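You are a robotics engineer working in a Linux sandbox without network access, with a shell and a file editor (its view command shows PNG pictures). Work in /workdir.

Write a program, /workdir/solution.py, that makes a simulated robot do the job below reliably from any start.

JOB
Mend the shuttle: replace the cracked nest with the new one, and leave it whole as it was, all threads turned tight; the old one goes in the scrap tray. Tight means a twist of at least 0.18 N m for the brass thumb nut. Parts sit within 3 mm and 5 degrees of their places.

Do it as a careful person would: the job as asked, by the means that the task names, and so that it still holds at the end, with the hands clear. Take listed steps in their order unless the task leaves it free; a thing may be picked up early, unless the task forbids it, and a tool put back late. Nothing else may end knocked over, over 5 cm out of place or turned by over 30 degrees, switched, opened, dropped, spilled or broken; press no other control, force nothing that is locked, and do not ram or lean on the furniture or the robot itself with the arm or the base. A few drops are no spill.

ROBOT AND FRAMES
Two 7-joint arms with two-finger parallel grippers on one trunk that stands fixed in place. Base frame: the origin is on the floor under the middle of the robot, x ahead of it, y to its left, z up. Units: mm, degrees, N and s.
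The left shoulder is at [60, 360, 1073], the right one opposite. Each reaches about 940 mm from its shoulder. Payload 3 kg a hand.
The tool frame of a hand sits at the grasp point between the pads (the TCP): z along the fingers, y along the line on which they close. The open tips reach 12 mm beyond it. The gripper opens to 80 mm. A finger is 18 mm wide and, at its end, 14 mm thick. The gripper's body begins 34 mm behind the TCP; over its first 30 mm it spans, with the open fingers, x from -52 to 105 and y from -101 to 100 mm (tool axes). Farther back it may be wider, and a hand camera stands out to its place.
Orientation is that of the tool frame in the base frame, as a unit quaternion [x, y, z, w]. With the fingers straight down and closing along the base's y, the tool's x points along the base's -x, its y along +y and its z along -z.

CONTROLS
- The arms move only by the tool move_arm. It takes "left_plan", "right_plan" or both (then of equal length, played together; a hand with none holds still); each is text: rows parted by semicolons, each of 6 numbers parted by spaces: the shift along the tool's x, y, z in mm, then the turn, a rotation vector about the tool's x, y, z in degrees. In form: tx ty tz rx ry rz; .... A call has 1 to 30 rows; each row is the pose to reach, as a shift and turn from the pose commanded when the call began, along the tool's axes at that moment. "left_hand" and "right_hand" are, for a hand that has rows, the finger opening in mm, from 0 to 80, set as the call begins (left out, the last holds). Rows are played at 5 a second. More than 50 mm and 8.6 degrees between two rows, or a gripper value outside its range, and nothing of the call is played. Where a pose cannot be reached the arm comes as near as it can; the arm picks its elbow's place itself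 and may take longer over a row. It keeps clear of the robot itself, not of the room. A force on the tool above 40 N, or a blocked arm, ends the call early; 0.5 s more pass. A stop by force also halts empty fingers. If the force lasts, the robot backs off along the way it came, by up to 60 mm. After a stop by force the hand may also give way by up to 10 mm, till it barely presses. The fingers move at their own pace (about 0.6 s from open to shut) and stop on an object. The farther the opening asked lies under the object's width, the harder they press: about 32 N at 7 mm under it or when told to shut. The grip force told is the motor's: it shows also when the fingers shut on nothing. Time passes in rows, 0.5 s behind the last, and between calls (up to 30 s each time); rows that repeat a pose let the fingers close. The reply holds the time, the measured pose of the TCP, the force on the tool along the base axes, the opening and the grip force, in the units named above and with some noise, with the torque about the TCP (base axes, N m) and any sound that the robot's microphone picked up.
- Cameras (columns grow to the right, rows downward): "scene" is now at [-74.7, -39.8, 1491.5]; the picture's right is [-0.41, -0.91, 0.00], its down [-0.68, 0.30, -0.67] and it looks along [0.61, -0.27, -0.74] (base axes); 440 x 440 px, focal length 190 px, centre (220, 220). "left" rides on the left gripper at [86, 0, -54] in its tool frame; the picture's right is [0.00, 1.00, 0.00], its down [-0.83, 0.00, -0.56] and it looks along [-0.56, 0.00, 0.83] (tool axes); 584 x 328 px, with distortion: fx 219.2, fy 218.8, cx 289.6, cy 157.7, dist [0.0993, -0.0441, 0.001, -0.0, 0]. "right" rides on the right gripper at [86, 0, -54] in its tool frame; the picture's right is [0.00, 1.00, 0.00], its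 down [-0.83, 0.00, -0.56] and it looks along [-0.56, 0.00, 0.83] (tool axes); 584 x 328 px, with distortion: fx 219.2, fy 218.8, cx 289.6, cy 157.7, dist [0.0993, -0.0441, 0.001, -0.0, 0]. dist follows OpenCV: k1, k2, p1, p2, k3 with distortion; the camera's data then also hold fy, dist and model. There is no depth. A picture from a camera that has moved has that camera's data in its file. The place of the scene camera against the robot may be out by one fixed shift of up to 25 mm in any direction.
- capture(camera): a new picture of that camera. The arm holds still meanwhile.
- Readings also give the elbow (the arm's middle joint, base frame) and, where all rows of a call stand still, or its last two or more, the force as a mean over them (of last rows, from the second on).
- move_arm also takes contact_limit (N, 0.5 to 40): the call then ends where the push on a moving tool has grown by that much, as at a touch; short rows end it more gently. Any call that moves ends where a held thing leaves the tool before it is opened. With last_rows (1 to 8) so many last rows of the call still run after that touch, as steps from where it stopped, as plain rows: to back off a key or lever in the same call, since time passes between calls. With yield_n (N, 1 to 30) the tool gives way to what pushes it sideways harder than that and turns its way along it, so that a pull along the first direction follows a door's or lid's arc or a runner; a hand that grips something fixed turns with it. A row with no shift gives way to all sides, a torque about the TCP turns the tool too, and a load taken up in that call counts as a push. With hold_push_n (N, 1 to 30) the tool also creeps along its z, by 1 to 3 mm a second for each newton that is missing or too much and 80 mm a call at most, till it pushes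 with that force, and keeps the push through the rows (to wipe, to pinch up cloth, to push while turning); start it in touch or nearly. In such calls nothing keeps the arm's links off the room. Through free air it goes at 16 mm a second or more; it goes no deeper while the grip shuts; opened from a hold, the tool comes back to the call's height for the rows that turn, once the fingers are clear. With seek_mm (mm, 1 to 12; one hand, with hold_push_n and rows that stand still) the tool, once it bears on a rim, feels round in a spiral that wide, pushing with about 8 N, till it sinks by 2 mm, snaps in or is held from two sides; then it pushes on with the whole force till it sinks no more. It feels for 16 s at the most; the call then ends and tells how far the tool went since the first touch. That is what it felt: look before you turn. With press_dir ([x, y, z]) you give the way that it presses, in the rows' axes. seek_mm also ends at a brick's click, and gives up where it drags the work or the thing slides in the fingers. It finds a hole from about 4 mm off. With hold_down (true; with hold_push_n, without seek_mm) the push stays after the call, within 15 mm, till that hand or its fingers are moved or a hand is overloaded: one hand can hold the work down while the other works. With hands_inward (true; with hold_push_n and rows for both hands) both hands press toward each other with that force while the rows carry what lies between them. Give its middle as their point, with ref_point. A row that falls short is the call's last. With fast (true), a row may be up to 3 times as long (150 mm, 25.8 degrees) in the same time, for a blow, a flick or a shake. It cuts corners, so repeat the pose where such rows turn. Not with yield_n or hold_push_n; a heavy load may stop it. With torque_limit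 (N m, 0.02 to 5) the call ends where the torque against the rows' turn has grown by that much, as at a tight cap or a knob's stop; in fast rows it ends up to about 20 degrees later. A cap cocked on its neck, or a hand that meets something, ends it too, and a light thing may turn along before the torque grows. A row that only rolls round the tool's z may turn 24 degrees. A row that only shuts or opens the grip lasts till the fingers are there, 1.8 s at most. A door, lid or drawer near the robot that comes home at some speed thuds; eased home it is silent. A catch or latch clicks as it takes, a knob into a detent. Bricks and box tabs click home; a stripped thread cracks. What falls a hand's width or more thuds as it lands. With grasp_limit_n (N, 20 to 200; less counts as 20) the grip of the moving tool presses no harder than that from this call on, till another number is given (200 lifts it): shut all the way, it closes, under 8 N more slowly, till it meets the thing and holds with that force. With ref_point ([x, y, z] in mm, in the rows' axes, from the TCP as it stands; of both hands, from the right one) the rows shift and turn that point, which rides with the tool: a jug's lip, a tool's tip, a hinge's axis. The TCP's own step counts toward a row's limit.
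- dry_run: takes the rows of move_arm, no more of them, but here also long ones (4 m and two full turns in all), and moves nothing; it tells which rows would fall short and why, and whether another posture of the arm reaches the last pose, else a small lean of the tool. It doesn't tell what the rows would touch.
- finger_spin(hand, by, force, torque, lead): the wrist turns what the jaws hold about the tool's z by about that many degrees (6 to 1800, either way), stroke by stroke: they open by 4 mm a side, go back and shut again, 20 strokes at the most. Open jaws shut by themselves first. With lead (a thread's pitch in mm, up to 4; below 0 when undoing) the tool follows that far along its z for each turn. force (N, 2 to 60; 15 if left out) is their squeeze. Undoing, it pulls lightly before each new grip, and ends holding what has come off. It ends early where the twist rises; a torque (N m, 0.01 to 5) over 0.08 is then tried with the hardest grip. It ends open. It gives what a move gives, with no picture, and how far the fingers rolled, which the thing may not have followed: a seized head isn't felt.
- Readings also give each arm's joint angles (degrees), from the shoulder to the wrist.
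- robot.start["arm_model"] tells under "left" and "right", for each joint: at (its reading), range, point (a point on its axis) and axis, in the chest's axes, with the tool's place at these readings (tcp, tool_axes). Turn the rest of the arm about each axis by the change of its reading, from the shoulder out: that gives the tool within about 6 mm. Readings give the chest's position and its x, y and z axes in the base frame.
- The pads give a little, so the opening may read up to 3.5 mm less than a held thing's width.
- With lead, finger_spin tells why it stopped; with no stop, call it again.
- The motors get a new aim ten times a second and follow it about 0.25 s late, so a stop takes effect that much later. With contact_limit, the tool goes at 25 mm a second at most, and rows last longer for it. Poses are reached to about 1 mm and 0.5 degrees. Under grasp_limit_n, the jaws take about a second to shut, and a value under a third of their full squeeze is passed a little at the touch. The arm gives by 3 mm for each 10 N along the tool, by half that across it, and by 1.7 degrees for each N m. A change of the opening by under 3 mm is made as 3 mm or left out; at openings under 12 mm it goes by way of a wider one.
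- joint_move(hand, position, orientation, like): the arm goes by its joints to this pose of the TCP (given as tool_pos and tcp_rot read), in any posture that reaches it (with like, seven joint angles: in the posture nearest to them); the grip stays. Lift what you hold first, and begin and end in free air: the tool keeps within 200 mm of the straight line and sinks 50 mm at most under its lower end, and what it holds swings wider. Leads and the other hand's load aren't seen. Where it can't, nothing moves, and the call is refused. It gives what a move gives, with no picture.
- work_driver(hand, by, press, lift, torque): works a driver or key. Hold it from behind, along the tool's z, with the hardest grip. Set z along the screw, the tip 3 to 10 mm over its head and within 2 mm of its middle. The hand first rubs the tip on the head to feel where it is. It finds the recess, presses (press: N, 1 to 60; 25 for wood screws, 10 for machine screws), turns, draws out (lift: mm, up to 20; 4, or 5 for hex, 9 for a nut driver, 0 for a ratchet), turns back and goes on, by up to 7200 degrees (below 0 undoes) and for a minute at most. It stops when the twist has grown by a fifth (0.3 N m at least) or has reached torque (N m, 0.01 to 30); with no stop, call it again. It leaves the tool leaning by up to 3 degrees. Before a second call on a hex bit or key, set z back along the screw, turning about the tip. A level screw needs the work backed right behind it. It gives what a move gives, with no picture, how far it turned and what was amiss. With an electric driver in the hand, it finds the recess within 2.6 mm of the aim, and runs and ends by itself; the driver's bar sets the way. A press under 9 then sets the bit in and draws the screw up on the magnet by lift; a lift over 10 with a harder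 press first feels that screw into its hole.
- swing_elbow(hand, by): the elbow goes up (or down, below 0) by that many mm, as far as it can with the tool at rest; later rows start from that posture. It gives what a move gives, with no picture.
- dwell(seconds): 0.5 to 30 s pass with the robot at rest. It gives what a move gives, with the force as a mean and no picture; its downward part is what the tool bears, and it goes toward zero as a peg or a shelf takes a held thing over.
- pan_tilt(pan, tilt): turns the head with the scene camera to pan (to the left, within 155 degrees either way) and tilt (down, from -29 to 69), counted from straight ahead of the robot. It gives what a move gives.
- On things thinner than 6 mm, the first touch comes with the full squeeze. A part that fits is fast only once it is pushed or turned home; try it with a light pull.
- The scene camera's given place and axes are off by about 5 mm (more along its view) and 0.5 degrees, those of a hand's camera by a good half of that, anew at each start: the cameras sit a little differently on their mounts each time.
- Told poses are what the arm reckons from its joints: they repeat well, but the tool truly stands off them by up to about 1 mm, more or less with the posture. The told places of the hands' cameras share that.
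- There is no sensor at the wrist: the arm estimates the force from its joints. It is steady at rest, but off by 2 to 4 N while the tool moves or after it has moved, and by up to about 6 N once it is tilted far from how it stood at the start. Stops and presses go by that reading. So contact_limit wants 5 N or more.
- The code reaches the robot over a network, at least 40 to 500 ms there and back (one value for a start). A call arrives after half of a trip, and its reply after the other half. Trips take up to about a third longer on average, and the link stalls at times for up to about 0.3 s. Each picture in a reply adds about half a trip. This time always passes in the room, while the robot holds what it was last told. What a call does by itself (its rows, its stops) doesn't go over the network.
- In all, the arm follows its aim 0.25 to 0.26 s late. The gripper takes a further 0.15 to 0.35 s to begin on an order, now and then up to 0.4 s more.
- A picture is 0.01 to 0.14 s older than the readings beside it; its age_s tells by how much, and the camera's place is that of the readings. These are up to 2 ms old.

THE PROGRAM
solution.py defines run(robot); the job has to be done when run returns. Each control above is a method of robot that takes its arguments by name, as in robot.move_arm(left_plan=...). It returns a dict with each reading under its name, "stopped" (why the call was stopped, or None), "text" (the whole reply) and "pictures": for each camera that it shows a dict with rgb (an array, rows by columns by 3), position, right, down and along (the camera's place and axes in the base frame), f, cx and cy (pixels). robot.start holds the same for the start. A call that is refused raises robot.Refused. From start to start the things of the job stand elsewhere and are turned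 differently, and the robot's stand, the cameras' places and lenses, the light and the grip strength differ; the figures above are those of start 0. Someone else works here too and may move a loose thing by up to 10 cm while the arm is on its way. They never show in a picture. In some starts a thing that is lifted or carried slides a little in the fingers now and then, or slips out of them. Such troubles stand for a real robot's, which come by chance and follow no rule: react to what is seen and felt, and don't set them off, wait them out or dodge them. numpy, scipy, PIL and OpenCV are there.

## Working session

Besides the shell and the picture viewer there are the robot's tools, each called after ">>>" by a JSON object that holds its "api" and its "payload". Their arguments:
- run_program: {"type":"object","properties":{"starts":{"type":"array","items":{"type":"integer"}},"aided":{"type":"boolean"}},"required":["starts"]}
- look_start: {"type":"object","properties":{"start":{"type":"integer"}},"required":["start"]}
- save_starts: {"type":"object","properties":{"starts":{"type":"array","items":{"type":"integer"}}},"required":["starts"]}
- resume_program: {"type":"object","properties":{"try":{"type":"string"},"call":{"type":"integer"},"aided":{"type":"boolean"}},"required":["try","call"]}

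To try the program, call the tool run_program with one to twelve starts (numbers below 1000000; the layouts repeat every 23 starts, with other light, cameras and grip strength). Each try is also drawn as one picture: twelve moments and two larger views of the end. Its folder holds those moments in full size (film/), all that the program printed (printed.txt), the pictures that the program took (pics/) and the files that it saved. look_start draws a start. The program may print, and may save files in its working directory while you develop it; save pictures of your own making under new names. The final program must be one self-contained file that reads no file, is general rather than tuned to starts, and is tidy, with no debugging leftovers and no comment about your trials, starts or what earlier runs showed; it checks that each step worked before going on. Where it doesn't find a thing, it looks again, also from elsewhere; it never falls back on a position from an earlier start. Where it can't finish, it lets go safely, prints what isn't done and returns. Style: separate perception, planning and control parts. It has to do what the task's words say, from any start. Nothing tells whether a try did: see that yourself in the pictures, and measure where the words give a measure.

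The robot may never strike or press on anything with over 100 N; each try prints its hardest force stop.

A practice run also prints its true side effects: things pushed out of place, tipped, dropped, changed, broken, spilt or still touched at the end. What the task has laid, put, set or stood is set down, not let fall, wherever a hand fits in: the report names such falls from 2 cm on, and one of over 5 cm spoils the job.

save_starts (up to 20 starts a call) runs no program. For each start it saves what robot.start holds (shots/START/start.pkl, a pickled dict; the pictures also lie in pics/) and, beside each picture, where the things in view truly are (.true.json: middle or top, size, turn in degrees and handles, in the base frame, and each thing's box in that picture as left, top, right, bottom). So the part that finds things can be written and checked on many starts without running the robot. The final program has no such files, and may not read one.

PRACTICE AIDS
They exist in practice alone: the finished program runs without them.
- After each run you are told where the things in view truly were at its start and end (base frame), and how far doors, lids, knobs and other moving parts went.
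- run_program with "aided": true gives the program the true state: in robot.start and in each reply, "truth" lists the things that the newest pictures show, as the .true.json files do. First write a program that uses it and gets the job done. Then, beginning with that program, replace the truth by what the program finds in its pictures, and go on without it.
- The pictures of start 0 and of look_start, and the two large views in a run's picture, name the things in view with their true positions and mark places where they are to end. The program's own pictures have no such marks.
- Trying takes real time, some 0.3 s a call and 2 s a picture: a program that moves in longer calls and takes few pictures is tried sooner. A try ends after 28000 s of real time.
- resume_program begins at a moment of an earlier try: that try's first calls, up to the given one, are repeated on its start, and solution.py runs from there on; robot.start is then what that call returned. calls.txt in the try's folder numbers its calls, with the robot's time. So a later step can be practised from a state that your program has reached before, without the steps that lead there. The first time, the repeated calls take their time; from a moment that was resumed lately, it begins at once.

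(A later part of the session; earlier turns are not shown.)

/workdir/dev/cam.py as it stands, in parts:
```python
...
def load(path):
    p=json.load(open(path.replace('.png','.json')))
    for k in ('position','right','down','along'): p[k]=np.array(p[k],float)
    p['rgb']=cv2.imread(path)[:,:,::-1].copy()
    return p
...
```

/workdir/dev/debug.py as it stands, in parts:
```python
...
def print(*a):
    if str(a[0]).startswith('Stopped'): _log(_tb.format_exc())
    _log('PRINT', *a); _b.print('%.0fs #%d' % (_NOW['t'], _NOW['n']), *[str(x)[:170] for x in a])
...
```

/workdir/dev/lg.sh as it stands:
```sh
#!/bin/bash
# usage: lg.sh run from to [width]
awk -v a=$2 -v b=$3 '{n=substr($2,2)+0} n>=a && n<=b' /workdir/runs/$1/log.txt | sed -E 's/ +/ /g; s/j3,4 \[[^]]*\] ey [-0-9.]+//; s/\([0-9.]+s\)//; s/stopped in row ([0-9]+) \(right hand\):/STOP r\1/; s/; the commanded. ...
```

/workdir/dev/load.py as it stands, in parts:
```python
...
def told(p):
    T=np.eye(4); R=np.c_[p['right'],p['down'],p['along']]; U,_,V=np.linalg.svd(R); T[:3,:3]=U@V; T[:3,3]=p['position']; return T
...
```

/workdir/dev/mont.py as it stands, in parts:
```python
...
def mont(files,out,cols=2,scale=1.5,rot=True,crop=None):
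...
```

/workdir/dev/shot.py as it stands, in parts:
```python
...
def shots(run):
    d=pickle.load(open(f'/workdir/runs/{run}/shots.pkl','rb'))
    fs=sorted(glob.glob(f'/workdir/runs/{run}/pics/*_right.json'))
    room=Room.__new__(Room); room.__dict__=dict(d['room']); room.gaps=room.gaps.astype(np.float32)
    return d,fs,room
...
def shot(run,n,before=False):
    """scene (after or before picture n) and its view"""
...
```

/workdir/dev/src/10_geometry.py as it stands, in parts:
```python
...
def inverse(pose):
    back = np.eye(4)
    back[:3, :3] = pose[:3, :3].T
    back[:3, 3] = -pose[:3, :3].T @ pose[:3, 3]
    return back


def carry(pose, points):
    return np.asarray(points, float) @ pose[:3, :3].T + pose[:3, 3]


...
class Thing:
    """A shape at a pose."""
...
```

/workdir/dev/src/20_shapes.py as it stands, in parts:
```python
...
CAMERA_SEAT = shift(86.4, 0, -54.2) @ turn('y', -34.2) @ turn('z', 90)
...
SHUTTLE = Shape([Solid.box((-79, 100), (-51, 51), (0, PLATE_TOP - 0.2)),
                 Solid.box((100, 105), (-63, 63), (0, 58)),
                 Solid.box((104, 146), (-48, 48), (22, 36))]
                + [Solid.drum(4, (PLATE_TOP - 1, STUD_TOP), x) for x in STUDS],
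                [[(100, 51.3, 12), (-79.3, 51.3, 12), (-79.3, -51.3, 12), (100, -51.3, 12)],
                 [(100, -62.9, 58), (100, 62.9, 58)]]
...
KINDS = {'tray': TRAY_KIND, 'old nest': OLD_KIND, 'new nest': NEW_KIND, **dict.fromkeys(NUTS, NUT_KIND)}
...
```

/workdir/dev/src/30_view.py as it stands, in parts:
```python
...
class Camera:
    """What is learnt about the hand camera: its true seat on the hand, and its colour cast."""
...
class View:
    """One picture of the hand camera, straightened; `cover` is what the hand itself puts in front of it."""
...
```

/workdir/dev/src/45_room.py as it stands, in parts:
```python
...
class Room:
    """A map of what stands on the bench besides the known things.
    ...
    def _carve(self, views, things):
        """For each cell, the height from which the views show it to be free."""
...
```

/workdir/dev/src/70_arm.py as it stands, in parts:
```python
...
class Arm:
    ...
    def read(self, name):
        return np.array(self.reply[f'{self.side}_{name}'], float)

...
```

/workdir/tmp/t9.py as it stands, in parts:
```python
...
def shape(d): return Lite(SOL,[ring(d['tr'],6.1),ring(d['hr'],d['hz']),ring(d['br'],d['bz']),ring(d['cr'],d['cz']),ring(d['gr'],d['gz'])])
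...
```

>>> {"api": "run_program", "payload": {"starts": [0,5,6,11,16,19], "aided": true}}

```text
start 0: the program ran to its end; ended at 555 s after 309 calls; force stops 0; side effects: none; picture: runs/031_start0/film.png
truly, at the start (base frame, mm): new nest middle [642.0, -404.0, 732.0], turned 47.0 degrees; brass thumb nut middle [770.0, -207.0, 765.0], turned -90.0 degrees; brass thumb nut middle [770.0, -283.0, 765.0], turned -90.0 degrees; cracked nest middle [770.0, -245.0, 744.0], turned -90.0 degrees; scrap tray top [716.0, 1.0, 724.0], turned -91.0 degrees; white plug middle [605.0, 142.0, 726.0], turned 180.0 degrees; white plug middle [651.0, 142.0, 726.0], turned -180.0 degrees; scrap tray middle [716.0, 1.0, 740.0], turned -91.0 degrees; white test lead middle [628.0, 259.0, 722.0]; power lever middle [772.0, 257.0, 811.0], turned to -22.0 degrees (shut -22.0, open 22.0); green test lead middle [791.0, 106.0, 722.0]
truly, at the end (base frame, mm): new nest middle [770.0, -245.0, 744.0], turned 90.0 degrees; brass thumb nut middle [770.0, -207.0, 765.0], turned 128.0 degrees; brass thumb nut middle [770.0, -283.0, 765.0], turned 71.0 degrees; cracked nest middle [714.0, 2.0, 736.0], turned 179.0 degrees; scrap tray top [716.0, 1.0, 724.0], turned -91.0 degrees; scrap tray middle [716.0, 1.0, 740.0], turned -91.0 degrees; white test lead middle [628.0, 259.0, 722.0]; white plug middle [605.0, 142.0, 726.0], turned 180.0 degrees; power lever middle [772.0, 257.0, 811.0], turned to -22.0 degrees (shut -22.0, open 22.0); white plug middle [651.0, 142.0, 726.0], turned -180.0 degrees; green test lead middle [791.0, 106.0, 722.0]; leaflet middle [1034.0, -202.0, 853.0], turned -72.0 degrees
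truly, parts that move: power lever turns from -22 (shut) to 22 (open) degrees: -22 at the start, -22 to -22 on the way, -22 at the end
stale tray [-36.9  22.5   0. ]
223s #119 Trouble: the tray is not where it was
stale new nest [  3.2 -47.3   0. ]
wrong aim
401s #219 Trouble: the arm fell short of its aim
stale second nut [ 62.6 -27.    0. ]
555s #309 The shuttle is mended.

start 5: the program ran to its end; ended at 555 s after 302 calls; force stops 0; side effects: none; picture: runs/031_start5/film.png
truly, at the start (base frame, mm): new nest middle [743.0, -422.0, 732.0], turned 33.0 degrees; brass thumb nut middle [770.0, -207.0, 765.0], turned -90.0 degrees; brass thumb nut middle [770.0, -283.0, 765.0], turned -90.0 degrees; cracked nest middle [770.0, -245.0, 744.0], turned -90.0 degrees; scrap tray top [682.0, -30.0, 724.0], turned -103.0 degrees; white plug middle [605.0, 142.0, 726.0], turned 180.0 degrees; white plug middle [651.0, 142.0, 726.0], turned -180.0 degrees; scrap tray middle [682.0, -30.0, 740.0], turned -103.0 degrees; white test lead middle [628.0, 259.0, 722.0]; power lever middle [772.0, 257.0, 811.0], turned to -22.0 degrees (shut -22.0, open 22.0); green test lead middle [791.0, 106.0, 722.0]
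truly, at the end (base frame, mm): new nest middle [770.0, -245.0, 744.0], turned 90.0 degrees; brass thumb nut middle [770.0, -207.0, 765.0], turned 64.0 degrees; brass thumb nut middle [770.0, -283.0, 765.0], turned 35.0 degrees; cracked nest middle [680.0, -30.0, 736.0], turned 167.0 degrees; scrap tray top [682.0, -30.0, 724.0], turned -103.0 degrees; scrap tray middle [682.0, -30.0, 740.0], turned -103.0 degrees; white test lead middle [628.0, 259.0, 722.0]; white plug middle [605.0, 142.0, 726.0], turned 180.0 degrees; power lever middle [772.0, 257.0, 811.0], turned to -22.0 degrees (shut -22.0, open 22.0); white plug middle [651.0, 142.0, 726.0], turned -180.0 degrees; green test lead middle [791.0, 106.0, 722.0]
truly, parts that move: power lever turns from -22 (shut) to 22 (open) degrees: -22 at the start, -22 to -22 on the way, -22 at the end
stale tray [-26.7  53.9   0. ]
227s #119 Trouble: the tray is not where it was
stale new nest [14.5 46.   0. ]
wrong aim
400s #215 Trouble: the arm fell short of its aim
stale second nut [45.8 21.2  0. ]
555s #302 The shuttle is mended.

start 6: the program ran to its end; ended at 705 s after 322 calls; force stops 1, the hardest at 40 N; side effects: none; picture: runs/031_start6/film.png
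truly, at the start (base frame, mm): new nest middle [661.0, -352.0, 732.0], turned 17.0 degrees; brass thumb nut middle [770.0, -257.0, 765.0], turned -90.0 degrees; brass thumb nut middle [770.0, -333.0, 765.0], turned -90.0 degrees; cracked nest middle [770.0, -295.0, 744.0], turned -90.0 degrees; scrap tray top [723.0, -58.0, 724.0], turned -97.0 degrees; white plug middle [605.0, 92.0, 726.0], turned 180.0 degrees; white plug middle [651.0, 92.0, 726.0], turned -180.0 degrees; white test lead middle [628.0, 209.0, 722.0]
truly, at the end (base frame, mm): new nest middle [770.0, -295.0, 744.0], turned 90.0 degrees; brass thumb nut middle [770.0, -257.0, 765.0], turned 21.0 degrees; brass thumb nut middle [770.0, -333.0, 765.0], turned 22.0 degrees; cracked nest middle [722.0, -58.0, 736.0], turned 173.0 degrees; scrap tray top [723.0, -58.0, 724.0], turned -97.0 degrees; scrap tray middle [723.0, -58.0, 740.0], turned -97.0 degrees; white test lead middle [628.0, 209.0, 722.0]; white plug middle [651.0, 92.0, 726.0], turned -180.0 degrees; white plug middle [605.0, 92.0, 726.0], turned 180.0 degrees; power lever middle [772.0, 207.0, 811.0], turned to -22.0 degrees (shut -22.0, open 22.0); green test lead middle [791.0, 56.0, 722.0]; green plug middle [908.0, 33.0, 726.0], turned -90.0 degrees
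truly, parts that move: power lever turns from -22 (shut) to 22 (open) degrees: -22 at the start, -22 to -22 on the way, -22 at the end
stale tray [-48.1  21.7   0. ]
269s #119 Trouble: the tray is not where it was
336s #150 Trouble: the old nest slipped out of the fingers
stale new nest [ -8.3 -85.3   0. ]
wrong aim
525s #235 Trouble: the arm fell short of its aim
stale second nut [-46.4   9.2   0. ]
705s #322 The shuttle is mended.

start 11: the program ran to its end; ended at 714 s after 323 calls; force stops 0; side effects: none; picture: runs/031_start11/film.png
truly, at the start (base frame, mm): new nest middle [696.0, -390.0, 732.0], turned 49.0 degrees; brass thumb nut middle [770.0, -207.0, 765.0], turned -90.0 degrees; brass thumb nut middle [770.0, -283.0, 765.0], turned -90.0 degrees; cracked nest middle [770.0, -245.0, 744.0], turned -90.0 degrees; scrap tray top [796.0, -29.0, 724.0], turned -115.0 degrees; white plug middle [605.0, 142.0, 726.0], turned 180.0 degrees; white plug middle [651.0, 142.0, 726.0], turned -180.0 degrees; white test lead middle [628.0, 259.0, 722.0]; green test lead middle [791.0, 106.0, 722.0]; scrap tray middle [796.0, -29.0, 740.0], turned -115.0 degrees
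truly, at the end (base frame, mm): new nest middle [770.0, -245.0, 744.0], turned 90.0 degrees; brass thumb nut middle [770.0, -207.0, 765.0], turned 83.0 degrees; brass thumb nut middle [770.0, -283.0, 765.0], turned 27.0 degrees; cracked nest middle [797.0, -30.0, 736.0], turned -25.0 degrees; scrap tray top [796.0, -29.0, 724.0], turned -115.0 degrees; scrap tray middle [796.0, -29.0, 740.0], turned -115.0 degrees; white test lead middle [628.0, 259.0, 722.0]; white plug middle [605.0, 142.0, 726.0], turned 180.0 degrees; power lever middle [772.0, 257.0, 811.0], turned to -22.0 degrees (shut -22.0, open 22.0); white plug middle [651.0, 142.0, 726.0], turned -180.0 degrees; green test lead middle [791.0, 106.0, 722.0]
truly, parts that move: power lever turns from -22 (shut) to 22 (open) degrees: -22 at the start, -22 to -22 on the way, -22 at the end
stale tray [-31.1  39.8   0. ]
266s #117 Trouble: the tray is not where it was
stale new nest [-40.9 -13.8   0. ]
wrong aim
492s #217 Trouble: the arm fell short of its aim
stale second nut [  9.7 -49.    0. ]
713s #323 The shuttle is mended.

start 16: the program ran to its end; ended at 501 s after 276 calls; force stops 0; side effects: none; picture: runs/031_start16/film.png
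truly, at the start (base frame, mm): new nest middle [709.0, -411.0, 732.0], turned 169.0 degrees; brass thumb nut middle [770.0, -207.0, 765.0], turned -90.0 degrees; brass thumb nut middle [770.0, -283.0, 765.0], turned -90.0 degrees; cracked nest middle [770.0, -245.0, 744.0], turned -90.0 degrees; scrap tray top [700.0, -30.0, 724.0], turned -71.0 degrees; scrap tray middle [700.0, -30.0, 740.0], turned -71.0 degrees; white plug middle [605.0, 142.0, 726.0], turned 180.0 degrees; white plug middle [651.0, 142.0, 726.0], turned -180.0 degrees; green test lead middle [791.0, 106.0, 722.0]; power lever middle [772.0, 257.0, 811.0], turned to -22.0 degrees (shut -22.0, open 22.0); white test lead middle [628.0, 259.0, 722.0]; green plug middle [908.0, 83.0, 726.0], turned -90.0 degrees; green plug middle [908.0, 129.0, 726.0], turned -90.0 degrees
truly, at the end (base frame, mm): new nest middle [770.0, -245.0, 744.0], turned -90.0 degrees; brass thumb nut middle [770.0, -207.0, 765.0], turned 40.0 degrees; brass thumb nut middle [770.0, -283.0, 765.0], turned 31.0 degrees; cracked nest middle [713.0, -28.0, 736.0], turned -161.0 degrees; scrap tray top [700.0, -30.0, 724.0], turned -71.0 degrees; scrap tray middle [700.0, -30.0, 740.0], turned -71.0 degrees; white test lead middle [628.0, 259.0, 722.0]; leaflet middle [954.0, -210.0, 853.0], turned -93.0 degrees; white plug middle [605.0, 142.0, 726.0], turned 180.0 degrees; power lever middle [772.0, 257.0, 811.0], turned to -22.0 degrees (shut -22.0, open 22.0); white plug middle [651.0, 142.0, 726.0], turned -180.0 degrees; green test lead middle [791.0, 106.0, 722.0]
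truly, parts that move: power lever turns from -22 (shut) to 22 (open) degrees: -22 at the start, -22 to -22 on the way, -22 at the end
stale tray [-8.8 96.6  0. ]
stale new nest [23.2 47.3  0. ]
wrong aim
303s #169 Trouble: the arm fell short of its aim
stale second nut [-57.5   2.    0. ]
501s #276 The shuttle is mended.

start 19: the program ran to its end; ended at 689 s after 337 calls; force stops 0; side effects: none; picture: runs/031_start19/film.png
truly, at the start (base frame, mm): new nest middle [653.0, -299.0, 732.0], turned -91.0 degrees; brass thumb nut middle [770.0, -207.0, 765.0], turned -90.0 degrees; brass thumb nut middle [770.0, -283.0, 765.0], turned -90.0 degrees; cracked nest middle [770.0, -245.0, 744.0], turned -90.0 degrees; scrap tray top [713.0, -6.0, 724.0], turned -100.0 degrees; power lever middle [772.0, 257.0, 811.0], turned to -22.0 degrees (shut -22.0, open 22.0); white plug middle [651.0, 142.0, 726.0], turned -180.0 degrees; white plug middle [605.0, 142.0, 726.0], turned 180.0 degrees; white test lead middle [628.0, 259.0, 722.0]; green test lead middle [791.0, 106.0, 722.0]; scrap tray middle [713.0, -6.0, 740.0], turned -100.0 degrees; green plug middle [908.0, 129.0, 726.0], turned -90.0 degrees; green plug middle [908.0, 83.0, 726.0], turned -90.0 degrees
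truly, at the end (base frame, mm): new nest middle [770.0, -245.0, 744.0], turned 91.0 degrees; brass thumb nut middle [770.0, -207.0, 765.0], turned 65.0 degrees; brass thumb nut middle [770.0, -283.0, 765.0], turned 6.0 degrees; cracked nest middle [712.0, -6.0, 736.0], turned 170.0 degrees; scrap tray top [713.0, -6.0, 724.0], turned -100.0 degrees; scrap tray middle [713.0, -6.0, 740.0], turned -100.0 degrees; white test lead middle [628.0, 259.0, 722.0]; white plug middle [605.0, 142.0, 726.0], turned 180.0 degrees; power lever middle [772.0, 257.0, 811.0], turned to -22.0 degrees (shut -22.0, open 22.0); white plug middle [651.0, 142.0, 726.0], turned 180.0 degrees; green test lead middle [791.0, 106.0, 722.0]
truly, parts that move: power lever turns from -22 (shut) to 22 (open) degrees: -22 at the start, -22 to -22 on the way, -22 at the end
stale tray [40.9 30.8  0. ]
241s #114 Trouble: the tray is not where it was
255s #122 Trouble: something is under the old nest
stale new nest [-37.6 -55.    0. ]
wrong aim
438s #202 Trouble: the arm fell short of its aim
stale second nut [49.1 50.7  0. ]
689s #337 The shuttle is mended.
```

```bash
cd /workdir && dev/lg.sh 031_start6 117 165 210
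```

```text
 264.7 #117 m1 -> [ 769.7 -294.8 819.4] [90. 0.2 0.1] w 39.9 g 41.3 F [-0.3, -1.8, -1.6] Tz 0.16  
 269.3 #118 m18 -> [674.1 -36.8 788.1] [-13.9 0.4 -0.2] w 39.9 g 41.9 F [0.2, -1.6, -0.6] Tz 0.04  
 269.3 #119 . in_hand 0.95 [ 0.8 -0. 3.2] axis [ 0.5 -0. -57.3] 
 269.3 #119 . anywhere orange 0.00 None 
 269.3 #119 . observe orange 0.08 
 269.3 #119 PRINT Trouble: the tray is not where it was
 269.3 #119 BACK_OFF
 273.0 #120 m7 contact_limit=12 -> [673.9 -37. 802.7] [-13.9 0.4 -0.1] w 39.9 g 42.7 F [1.1, -1.9, -0.3] Tz 0.0  
 273.0 #120 HUNT tray
 274.2 #121 m1 -> [673.8 -37.3 806.9] [-13.9 0.4 -0.1] w 39.9 g 41.9 F [-1.7, -1.9, -0.9] Tz 0.04  
 276.2 #122 m5 -> [621.2 -37. 870.6] [-0.2 0.3 -0.2] w 39.9 g 42.2 F [-1.5, -0.3, -0.6] Tz -0.01  
 276.2 #123 . in_hand 0.95 [ 0.8 -0. 3.2] axis [ 0.5 -0.1 -57.3] 
 276.2 #123 . anywhere orange 0.00 None 
 276.2 #123 . observe brass 0.96 
 276.2 #123 . anywhere orange 0.00 None 
 276.2 #123 . anywhere orange 0.00 None 
 280.1 #124 m8 -> [642.2 -79.7 870.3] [54.6 0. -0.2] w 39.9 g 42.1 F [-0.5, -2.0, -2.4] Tz -0.07  
 280.1 #125 . in_hand 0.94 [ 0.8 -0. 3.2] axis [ 0.5 -0.1 -57.3] 
 280.1 #125 . anywhere orange 0.00 None 
 280.1 #125 . observe 
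 280.1 #125 . anywhere orange 0.00 None 
 280.1 #125 . anywhere orange 0.84 [771.4 -60.2 721.5] h-176.0 t32.7 
 280.1 #125 EXAMINE tray
 285.6 #126 m8 -> [732.8 -59.7 849.7] [ 0.5 -0.2 0.3] w 39.9 g 42.1 F [-1.9, -2.3, 0.4] Tz -0.04  
 285.6 #127 . in_hand 0.95 [ 0.8 -0. 3.2] axis [ 0.5 -0.1 -57.3] 
 285.6 #127 . anywhere orange 0.00 None 
 285.6 #127 . observe 
 289.8 #128 m8 -> [750.2 -91.8 850.3] [54.5 -0.2 -0.3] w 39.9 g 42.6 F [0.6, 0.1, -0.2] Tz 0.08  
 289.8 #129 . in_hand 0.94 [ 0.8 -0. 3.2] axis [ 0.4 -0.1 -57.3] 
 289.8 #129 . anywhere orange 0.60 [702.2 -30.3 720.2] h81.8 t0.0 
 289.8 #129 . observe 
 295.2 #130 m15 -> [749.4 -28.2 850.3] [-54.6 -0.1 -0.3] w 39.9 g 42.0 F [0.5, -0.7, 0.5] Tz 0.15  
 295.2 #131 . in_hand 0.94 [ 0.8 -0. 3.2] axis [ 0.6 -0.1 -57.3] 
 295.2 #131 . anywhere orange 0.43 [699.9 -79.9 720.2] h87.8 t0.0 
 295.2 #131 . observe green 0.96, brass 0.93 
 295.2 #131 . anywhere orange 0.00 None 
 295.2 #131 . anywhere orange 0.00 None 
 295.2 #131 . identify tray False 
 301.0 #132 m15 -> [ 623.4 -294.5 920.2] [-0.2 0.3 -0.2] w 39.9 g 42.0 F [0.2, -1.1, -0.7] Tz 0.02  
 301.0 #133 . in_hand 0.93 [ 0.8 -0. 3.3] axis [ 0.6 -0.1 -57.3] 
 301.0 #133 . anywhere orange 0.98 [722.7 -58.4 720.2] h172.8 t0.0 
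 301.0 #133 . observe green 0.96, brass 0.93, brass 0.91 
 301.0 #133 SET_ASIDE
 301.0 #133 SET_DOWN
 306.2 #134 m11 -> [ 674.9 -451.6 784.1] [-0.1 0.5 0.3] w 39.9 g 41.9 F [-0.9, -2.4, 0.4] Tz 0.12  
 306.2 #135 . in_hand 0.93 [ 0.7 -0. 3.3] axis [ 0.5 -0.1 -57.3] 
 306.2 #135 . observe green 0.89 
 308.4 #136 m1 -> [ 674.9 -451.5 783.7] [-0.1 0.6 0.3] w 39.9 g 41.8 F [-0.7, -2.7, 1.3] Tz 0.1  
 312.7 #137 m16 contact_limit=6 -> [ 675.5 -450.8 734.8] [-0.1 0.1 0.1] w 39.9 g 41.7 F [-3.5, -1.7, 6.0] Tz 0.1  STOP r9 the force on the tool changed by as much as was asked
 312.7 #137 . touch_down -0.4 
 314.3 #138 m1 hand=51.9 -> [ 675.6 -450.8 734.8] [-0.1 0.6 0. ] w 51.8 g 0.0 F [-0.9, -3.3, 0.6] Tz 0.03  
 317.5 #139 m2 contact_limit=15 -> [ 674.9 -450.7 789.8] [-0.1 0.6 0. ] w 51.8 g 0.1 F [-2.0, -1.1, 1.0] Tz -0.01  
 317.5 #140 . observe olive 0.95, green 0.90, brass 0.93 
 317.5 #140 SCRAP old nest
 317.5 #140 PICK_UP old nest
 317.5 #140 . grasp old nest [ 675. -450.7 735. ] [-0. -0. 0.] off [0. 0. 3.] op 57 
 319.8 #141 m2 hand=57.0 -> [ 675. -450.7 789.8] [-0.1 0.1 0.1] w 56.7 g 0.0 F [-0.8, -0.7, 2.1] Tz 0.06  
 319.8 #142 . observe olive 0.95, green 0.89, brass 0.94 
 319.8 #142 . grasp old nest [ 674.8 -450.6 735. ] [-0. -0. 0.] off [0. 0. 3.] op 57 
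 321.9 #143 m1 hand=57.0 -> [ 674.9 -450.8 789.7] [-0.1 0.1 0.1] w 56.7 g 0.1 F [-0.7, -0.8, 2.1] Tz 0.05  
 325.1 #144 m2 contact_limit=8 -> [ 675. -450.1 734.9] [-0.1 0.1 0.1] w 56.7 g 0.0 F [1.9, -3.1, 1.0] Tz 0.01  
 325.1 #145 . observe olive 0.91, green 0.84 
 328.0 #146 m2 hand=0.0 -> [ 674.8 -450.5 735. ] [ 0. 0. -0.2] w 39.9 g 42.1 F [0.0, 0.2, 0.9] Tz 0.03  
 331.2 #147 m2 contact_limit=15 -> [ 674.6 -450.7 789.5] [ 0. 0. -0.2] w 39.9 g 41.8 F [0.1, -3.3, 0.2] Tz 0.05  
 331.2 #148 . in_hand 0.94 [-0.3 -0.1 3.4] axis [ 0.3 0.2 -57.3] 
 331.2 #148 . observe green 0.90 
 331.2 #148 SET_DOWN tray
 334.2 #149 m2 -> [ 673.8 -450.3 819.2] [ 0. 0.1 -0.2] w 39.9 g 42.0 F [-0.7, -1.8, -1.3] Tz -0.07  
 335.7 #150 m20 -> [ 684. -371.6 820.1] [-1.4 0. -0.2] w 0.0 g 32.9 F [-1.7, -2.4, 0.1] Tz 0.09  STOP r4 the held thing left the tool
 335.7 #150 PRINT Trouble: the old nest slipped out of the fingers
 335.7 #150 BACK_OFF
 337.2 #151 m1 hand=12.0 -> [ 684.3 -371.5 820.2] [-1.3 0. -0.3] w 11.9 g 0.0 F [-0.4, -2.5, -0.6] Tz 0.06  
 337.2 #151 HUNT old nest
 338.8 #152 m3 hand=80.0 -> [ 631.3 -371.1 869.8] [-0.2 -0.2 0.2] w 80.1 g 0.0 F [-1.4, -2.7, 2.0] Tz 0.02  
 338.8 #153 . anywhere olive 0.96 [ 677.9 -411.6 732. ] h7.1 t0.0 
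 338.8 #153 . observe orange 0.96, green 0.96, brass 0.91, brass 0.94 
 338.8 #153 SCRAP old nest
 338.8 #153 PICK_UP old nest
 338.8 #153 . grasp old nest [ 677.9 -411.6 735. ] [ 7.1 -0. 0. ] off [0. 0. 3.] op 57 
 342.1 #154 m4 hand=57.0 -> [ 677.7 -412.2 789.7] [ 7.3 -0. -0.1] w 57.0 g 0.0 F [-1.2, -3.9, 1.8] Tz 0.16  
 342.1 #155 . observe olive 0.95, green 0.87, brass 0.95, brass 0.93 
 342.1 #155 . grasp old nest [ 677.7 -411.8 735. ] [ 7.2 -0. 0. ] off [0. 0. 3.] op 57 
 344.2 #156 m1 hand=57.0 -> [ 677.9 -412. 790. ] [ 7.3 -0.1 -0.1] w 57.0 g 0.1 F [-1.0, -3.6, 1.6] Tz 0.12  
 347.4 #157 m2 contact_limit=8 -> [ 677.7 -411.6 735.4] [ 7.3 -0.1 0. ] w 57.0 g 0.0 F [-1.1, -2.1, 2.0] Tz 0.07  
 347.4 #158 . anywhere green 0.46 [ 639.8 -337.8 732. ] h147.1 t180.0 
 347.4 #158 . observe olive 0.92, green 0.77, brass 0.95 
 351.1 #159 m2 hand=0.0 -> [ 677.3 -411.6 734.7] [ 7.3 -0.1 -0.1] w 39.9 g 42.3 F [-1.4, -2.4, 0.6] Tz 0.05  
 354.2 #160 m2 contact_limit=15 -> [ 677.5 -411.4 789.6] [ 7.3 -0. -0.1] w 39.9 g 42.1 F [0.5, -2.0, -0.5] Tz 0.13  
 354.2 #161 . in_hand 0.94 [-0.4 -0. 3.1] axis [ 0.2 0. -57.3] 
 354.2 #161 . observe green 0.85, brass 0.94 
 354.2 #161 SET_DOWN tray
 356.9 #162 m2 -> [ 678. -411.6 819.5] [ 7.3 -0.1 0. ] w 39.9 g 42.3 F [1.2, -1.5, -0.4] Tz 0.1  
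 361.9 #163 m20 -> [724.3 -57. 787. ] [-7.5 0.3 0.1] w 39.9 g 42.3 F [0.4, -1.0, 0.6] Tz 0.11  
 363.0 #164 m1 -> [723. -57.1 786.1] [-7.5 0.3 0.1] w 39.9 g 42.1 F [-0.3, -0.8, -0.7] Tz 0.07  
 363.0 #165 . in_hand 0.95 [-0.4 -0. 3.1] axis [ 0.2 0. -57.3] 
 363.0 #165 . observe orange 0.94 
```

```bash
cd /workdir && dev/lg.sh 031_start19 110 150 210; grep -n "40 N\|above\|overload" runs/031_start6/log.txt | cut -c1-400
```

```text
 234.2 #110 m2 contact_limit=15 -> [ 770.1 -244. 801.4] [90. 0.2 0.3] w 39.8 g 37.0 F [-0.3, 0.5, -2.0] Tz -0.04  
 234.2 #111 . in_hand 0.90 [-0.3 -0. 3.2] axis [ 0.4 -0.1 -57.3] 
 234.2 #111 . observe shuttle 0.84 [ 769.7 -243.6 719.6] h90.3 t0.0, green 0.91, brass 0.96  ERR new nest [-0.8 1.7 -0. ] ERR second nut [-0.8 1.6 -0.1] ERR old nest [0.2 1.4 0.3] 
 234.2 #111 INJECT stale tray [40.9 30.8 0. ]
 234.2 #111 SET_DOWN tray
 236.5 #112 m1 -> [ 769.7 -244.2 818.8] [90. 0.2 0.2] w 39.8 g 37.2 F [-0.5, 0.7, -2.2] Tz -0.13  
 240.9 #113 m17 -> [737.9 25.1 787.5] [5.7 0.4 0.2] w 39.8 g 37.1 F [0.0, 0.2, -0.9] Tz -0.07  
 240.9 #114 . in_hand 0.91 [0. 0. 3.3] axis [ 0.1 -0.2 -57.3] 
 240.9 #114 . anywhere orange 0.30 [686.4 -10.6 720.2] h132.2 t0.0 
 240.9 #114 . observe orange 0.28 ERR new nest [-0.8 1.7 -0. ] ERR second nut [-0.8 1.6 -0.1] ERR old nest [-0.1 1.4 -0.2] 
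 240.9 #114 PRINT Trouble: the tray is not where it was
 240.9 #114 BACK_OFF
 244.2 #115 m7 contact_limit=12 -> [737.9 25.3 800.6] [6. 0.2 0.2] w 39.8 g 37.1 F [-0.1, 1.1, -3.2] Tz 0.02  
 244.2 #115 HUNT tray
 245.2 #116 m1 -> [737.9 25.3 807.2] [6. 0.2 0.2] w 39.8 g 36.8 F [0.0, 0.8, -2.0] Tz -0.01  
 247.0 #117 m5 -> [699.6 25.9 870.2] [-0.2 0.2 0.2] w 39.8 g 36.8 F [0.3, 1.0, -2.4] Tz -0.01  
 247.0 #118 . in_hand 0.92 [-0.3 -0. 3.3] axis [ 0.3 -0.2 -57.3] 
 247.0 #118 . anywhere orange 0.94 [711.4 -4.9 720.2] h170.3 t0.0 
 247.0 #118 . observe brass 0.92 ERR new nest [-0.8 1.7 -0. ] ERR second nut [-0.1 1.9 -0.1]  
 247.0 #118 SET_ASIDE
 247.0 #118 SET_DOWN
 250.8 #119 m9 -> [637.6 140.3 783.8] [-0.1 0.1 0.2] w 39.8 g 37.1 F [-0.3, 0.8, -1.1] Tz -0.04  
 250.8 #120 . in_hand 0.92 [-0.2 0. 3.2] axis [ 0.4 -0.3 -57.3] 
 250.8 #120 . observe orange 0.93 ERR new nest [-0.8 1.7 -0. ] ERR second nut [-0.1 1.9 -0.1]  
 252.7 #121 m1 -> [637.6 140.1 783.3] [-0.1 0.2 0.2] w 39.8 g 37.1 F [-0.2, 0.8, -1.2] Tz -0.04  
 255.3 #122 m16 contact_limit=6 -> [638. 139.6 747.7] [-0.2 0.1 0.2] w 39.8 g 37.0 F [1.1, 0.1, 1.1] Tz -0.03  STOP r2 the force on the tool changed by as much as was asked
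 255.3 #122 . touch_down 12.5 
 255.3 #122 PRINT Trouble: something is under the old nest
 255.3 #122 BACK_OFF
 260.1 #123 m20 contact_limit=12 -> [637.7 140.9 787.4] [-0.1 0.2 0.2] w 39.8 g 37.6 F [0.2, 0.5, -3.5] Tz -0.03  
 262.3 #124 m7 contact_limit=12 -> [638.4 140.2 801.8] [-0.1 0.1 0.2] w 39.8 g 37.0 F [0.6, 1.1, -3.4] Tz -0.08  
 262.3 #124 SCRAP old nest
 262.3 #124 SET_DOWN tray
 263.4 #125 m1 -> [638.6 140.2 807.1] [-0.1 0.2 0.3] w 39.8 g 36.9 F [0.4, 1.2, -3.0] Tz -0.01  
 266.5 #126 m11 -> [711.6 -4.2 787.4] [-9.8 0.6 0.5] w 39.8 g 36.1 F [0.3, 0.7, -1.2] Tz -0.02  
 266.5 #127 . in_hand 0.93 [-0. -0. 3.2] axis [ 0.2 -0.4 -57.3] 
 266.5 #127 . observe orange 0.94 ERR new nest [-0.8 1.7 -0. ] ERR second nut [-0.1 1.9 -0.1]  
 268.4 #128 m1 -> [711.6 -4.5 786.9] [-9.2 0.2 0.5] w 39.8 g 36.8 F [-0.6, 1.9, -1.0] Tz -0.09  
 272.5 #129 m16 contact_limit=6 -> [712.4 -5. 738.8] [-9.6 0.1 0.2] w 39.8 g 36.8 F [0.0, 0.4, 1.1] Tz 0.05  STOP r9 the force on the tool changed by as much as was asked
 272.5 #129 . touch_down -0.4 
 273.9 #130 m1 hand=51.8 -> [711.4 -4.8 738.8] [-9.6 0.1 0.4] w 51.8 g 0.0 F [0.0, 0.6, 0.0] Tz -0.01  
 276.9 #131 m2 contact_limit=15 -> [711. -5.1 794.2] [-9.6 0.1 0.4] w 51.8 g 0.0 F [-0.5, 0.1, -1.7] Tz -0.02  
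 276.9 #132 . observe orange 0.94, olive 0.92 ERR new nest [-0.8 1.7 -0. ] ERR second nut [-0.1 1.9 -0.1]  
 276.9 #132 FIT new nest
 276.9 #132 INJECT stale new nest [-37.6 -55. 0. ]
 276.9 #132 PICK_UP new nest
 276.9 #132 . grasp new nest [ 614.6 -352.3 735. ] [-78.3 -0. -0. ] off [0. 0. 3.] op 57 
 282.5 #133 m20 hand=57.0 -> [ 615.1 -352.6 790.6] [-78.4 -0.1 0.3] w 56.8 g 0.1 F [0.1, 1.0, -0.2] Tz 0.0  
 282.5 #134 . observe green 0.88, brass 0.92 ERR second nut [-0.1 1.9 -0.1]  
 282.5 #134 . grasp new nest [ 652.5 -298. 735. ] [-90.9 -0. -0. ] off [0. 0. 3.] op 57 
 285.4 #135 m3 hand=57.0 -> [ 652. -298.5 790.6] [-90.9 0.1 0.1] w 56.8 g 0.1 F [0.3, 1.2, -0.4] Tz -0.04  
 285.4 #136 . observe green 0.94, brass 0.89 ERR second nut [-0.1 1.9 -0.1]  
 285.4 #136 . grasp new nest [ 652.3 -298.2 735. ] [-90.8 -0. -0. ] off [0. 0. 3.] op 57 
 287.8 #137 m1 hand=57.0 -> [ 652.1 -298.3 789.6] [-90.9 0.1 0.1] w 56.8 g 0.1 F [-0.4, 1.3, -0.3] Tz 0.1  
 290.8 #138 m2 contact_limit=8 -> [ 652.6 -298.3 735.5] [-90.9 0.1 0.1] w 56.8 g 0.0 F [-0.1, 0.6, -0.9] Tz 0.05  
 290.8 #139 . observe green 0.90 ERR second nut [-0.1 1.9 -0.1]  
 293.4 #140 m2 hand=0.0 -> [ 652.4 -298.3 735.4] [-90.5 0.1 0.1] w 39.8 g 37.0 F [0.5, 0.4, -0.1] Tz 0.04  
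 296.4 #141 m2 contact_limit=15 -> [ 652.4 -298.5 790.1] [-90.5 0.1 0.1] w 39.8 g 36.7 F [0.2, 0.8, -3.0] Tz -0.03  
 296.4 #142 . in_hand 0.91 [ 0. -0. 3.5] axis [ 0.5 -0.2 -57.3] 
 296.4 #142 . observe brass 0.90 ERR second nut [-0.1 1.9 -0.1]  
 298.5 #143 m1 -> [ 652.1 -297.8 795.5] [-90.4 0.1 0.2] w 39.8 g 37.1 F [-0.1, 0.3, -2.8] Tz -0.09  
 303.4 #144 m20 -> [ 653.1 -298. 796. ] [66.9 0.5 0.2] w 39.8 g 36.8 F [-0.8, 0.0, -1.4] Tz 0.02  
 306.4 #145 m11 -> [ 768.9 -242.9 806.3] [90.3 0.6 0.3] w 39.8 g 37.3 F [-0.1, 1.4, -1.6] Tz 0.03  
 306.4 #146 . in_hand 0.89 [-0.1 -0. 3.5] axis [ 0.6 -0.2 -57.3] 
 306.4 #146 . observe shuttle 0.75 [ 769.8 -243.8 719.9] h90.3 t0.0, brass 0.97 ERR second nut [-0.9 1.7 -0.1]  
 308.8 #147 m4 -> [ 770.1 -243.7 788.9] [91. 0.6 0.2] w 39.8 g 37.4 F [0.3, -0.1, -2.7] Tz 0.11  
 308.8 #148 . in_hand 0.85 [-0.1 -0. 3.5] axis [ 0.6 -0.2 -57.3] 
 308.8 #148 . observe shuttle 0.84 [ 769.8 -243.6 719.9] h90.2 t0.0, brass 0.97 ERR second nut [-1. 1.6 -0.1]  ERR new nest [-0.1 1.5 0.6] 
 310.8 #149 m1 -> [ 769.7 -243.8 785.9] [90.4 0.6 0.3] w 39.8 g 37.4 F [-0.4, 0.4, -0.9] Tz 0.12  
 311.8 #150 m1 -> [ 769.6 -243.8 786.1] [90.4 0.6 0.3] w 39.8 g 36.7 F [-0.4, 0.4, -1.0] Tz 0.12  
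418: 685.0 #311    move_ plan=4 torque_limit=0.54 -> [ 770.3 -256.9  770.9] [28.4  0.   0.1] w 26.6 g 42.1 F [-0.2, -0.9, 2.0] Tz 0.3 j3,4 [4.9, 82.5] ey -330.0 stops so far: 1, the hardest at 40 N | stopped in row 3 (right hand): the force on the tool passed its limit at 40 N (the readings are from after the stop); the
419: 687.2 #312    move_ plan=3 hand=39.0 -> [ 770.2 -257.2  770.6] [57.5  0.1  0.2] w 38.8 g 0.0 F [1.1, -2.7, -0.2] Tz 0.05 j3,4 [10.2, 82.3] ey -344.9 stops so far: 1, the hardest at 40 N
420: 688.6 #313    move_ plan=2 hand=0.0 -> [ 770.1 -257.1  770.8] [57.5 -0.4  0.1] w 26.6 g 41.7 F [-2.4, -1.3, 0.7] Tz -0.11 j3,4 [10.5, 82.6] ey -346.1 stops so far: 1, the hardest at 40 N
421: 690.0 #314    move_ plan=8 torque_limit=0.21 -> [ 770.  -257.2  770.8] [55.9 -0.4 -0. ] w 26.6 g 42.0 F [-3.5, -1.3, 3.1] Tz -0.07 j3,4 [10.2, 82.6] ey -345.0 stops so far: 1, the hardest at 40 N | stopped in row 3 (right hand): the torque grew by the amount asked; the commanded pose is now the measured one
422: 691.4 #315    move_ plan=1 hand=38.6 -> [ 770.  -257.2  770.8] [56.7 -0.4 -0. ] w 38.8 g 0.1 F [-0.6, -0.8, 0.3] Tz 0.08 j3,4 [10.3, 82.6] ey -345.9 stops so far: 1, the hardest at 40 N
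423: 694.2 #316    move_ plan=1 contact_limit=15 -> [ 770.1 -257.   815.9] [57.2 -0.5  0.1] w 38.8 g 0.1 F [-2.0, -1.3, 1.3] Tz -0.04 j3,4 [11.1, 84.5] ey -348.0 stops so far: 1, the hardest at 40 N
427: 698.3 #318    move_ plan=9 hand=80.0 -> [670.1 -56.4 870.3] [ 0.1 -0.2  0.1] w 79.8 g 0.0 F [-0.7, -2.3, 2.8] Tz 0.01 j3,4 [3.1, 96.0] ey -252.8 stops so far: 1, the hardest at 40 N
429: 701.7 #320    move_ plan=7 hand=80.0 -> [ 755.  -295.4  839.3] [ 0.1 -0.  -0.1] w 79.8 g 0.1 F [-2.5, -1.3, 0.6] Tz 0.01 j3,4 [0.5, 90.9] ey -336.1 stops so far: 1, the hardest at 40 N
438: 705.2 #322    move_ plan=7 hand=80.0 -> [ 640.3 -170.  1003.2] [ 0.1 -0.1 -0.1] w 79.8 g 0.1 F [-0.4, -2.2, 2.9] Tz -0.04 j3,4 [3.8, 109.9] ey -315.2 stops so far: 1, the hardest at 40 N
```

```bash
cd /workdir && grep -H "passed its limit" runs/*/log.txt | sed -E 's/ +/ /g; s/j3,4.*stops so far/ stops/' | cut -c1-260; ls runs | wc -l; grep -l "" runs/*/log.txt | wc -l; cat > tmp/t32.py <<'EOF'
exec(open('/workdir/dev/shot.py').read())
def survey(run):
    d,fs,room=shots(run); s=d['shots'][0]
    cam=Camera(); cam.error,cam.cast=s['error'],s['cast']
    k=len(fs)-len(d['shots'])+1
    vs=[]
    for f in fs[:k]:
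        if '000_' in f: continue
        j=json.load(open(f)); j['rgb']=cv2.imread(f[:-5]+'.png')[:,:,::-1]
        vs.append(View(j,told(j)@inverse(CAMERA_SEAT),80,cam))
    th=[Thing(SHUTTLE,s['shuttle'])]+[Thing(KINDS[m].shape,p) for m,p in s['parts'].items()]
    return vs,th,s['shuttle'][:3,3]
if __name__=='__main__':
    ims=[]
    for run in ['031_start19','031_start6','031_start11','031_start16','031_start0','029_start10']:
        vs,th,c=survey(run)
        r=Room(vs,th,c); h=r._carve(vs,th)
        bare=r.to_clutter>0
        im=np.zeros(h.shape+(3,),np.uint8); im[bare]=(0,0,255); im[h==0]=(200,200,200)
        for t in th:
            p=((carry(t.pose,t.shape.surface)-r.origin)[:,:2]/r.CELL).round().astype(int); im[p[:,0],p[:,1]]=np.where((h[p[:,0],p[:,1]]==0)[:,None],(0,160,0),(0,255,255))
        ims.append(cv2.resize(im[::-1,::-1],None,fx=4,fy=4,interpolation=cv2.INTER_NEAREST)); print(run,len(vs))
    mont(ims,'tmp/m0.png',cols=3,scale=1,rot=False)
EOF
python tmp/t32.py
```

```text
runs/022_start17/log.txt: 572.3 #272 move_ plan=2 -> [ 770.5 -208.3 779.4] [-96.2 -0.3 -0. ] w 27.0 g 39.1 F [3.7, 1.5, -2.7] Tz 0.0  stops: 1, the hardest at 40 N | stopped in row 2 (right hand): the force on the tool passed its limit at 40 N (the readings ar
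runs/022_start17/log.txt: 572.3 #272 PRINT Trouble: stopped in row 2 (right hand): the force on the tool passed its limit at 40 N (the readings are from after the stop); the commanded pose is now the measured one
runs/022_start9/log.txt: 519.9 #243 move_ plan=2 -> [ 770.1 -206.6 778.1] [-95.7 -0.2 -0. ] w 27.0 g 34.6 F [2.0, 0.9, -3.6] Tz 0.09  stops: 1, the hardest at 40 N | stopped in row 2 (right hand): the force on the tool passed its limit at 40 N (the readings ar
runs/022_start9/log.txt: 519.9 #243 PRINT Trouble: stopped in row 2 (right hand): the force on the tool passed its limit at 40 N (the readings are from after the stop); the commanded pose is now the measured one
runs/025_start8/log.txt: 377.8 #197 move_ plan=4 torque_limit=0.54 -> [ 769.5 -283. 770.5] [38.4 -0.9 -0.1] w 26.9 g 40.0 F [-0.8, -0.5, -0.6] Tz 0.38  stops: 1, the hardest at 40 N | stopped in row 3 (right hand): the force on the tool passed its limit at 40 
runs/026_start32/log.txt: 733.3 #347 move_ plan=4 torque_limit=0.54 -> [ 769.9 -283.1 771. ] [41.4 0. -0.3] w 26.7 g 34.6 F [-1.7, 1.3, 3.1] Tz 0.27  stops: 1, the hardest at 40 N | stopped in row 3 (right hand): the force on the tool passed its limit at 40 N 
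runs/027_start28/log.txt: 789.7 #464 move_ plan=10 torque_limit=0.3 -> [ 769.9 -283. 770.3] [99.5 -0.1 -0.1] w 26.6 g 31.1 F [-2.6, 2.0, 0.1] Tz -0.02  stops: 1, the hardest at 40 N | stopped in row 3 (right hand): the force on the tool passed its limit at 40 
runs/031_start6/log.txt: 685.0 #311 move_ plan=4 torque_limit=0.54 -> [ 770.3 -256.9 770.9] [28.4 0. 0.1] w 26.6 g 42.1 F [-0.2, -0.9, 2.0] Tz 0.3  stops: 1, the hardest at 40 N | stopped in row 3 (right hand): the force on the tool passed its limit at 40 N (t
96
81
031_start19 5
031_start6 5
031_start11 5
031_start16 5
031_start0 5
029_start10 5
```

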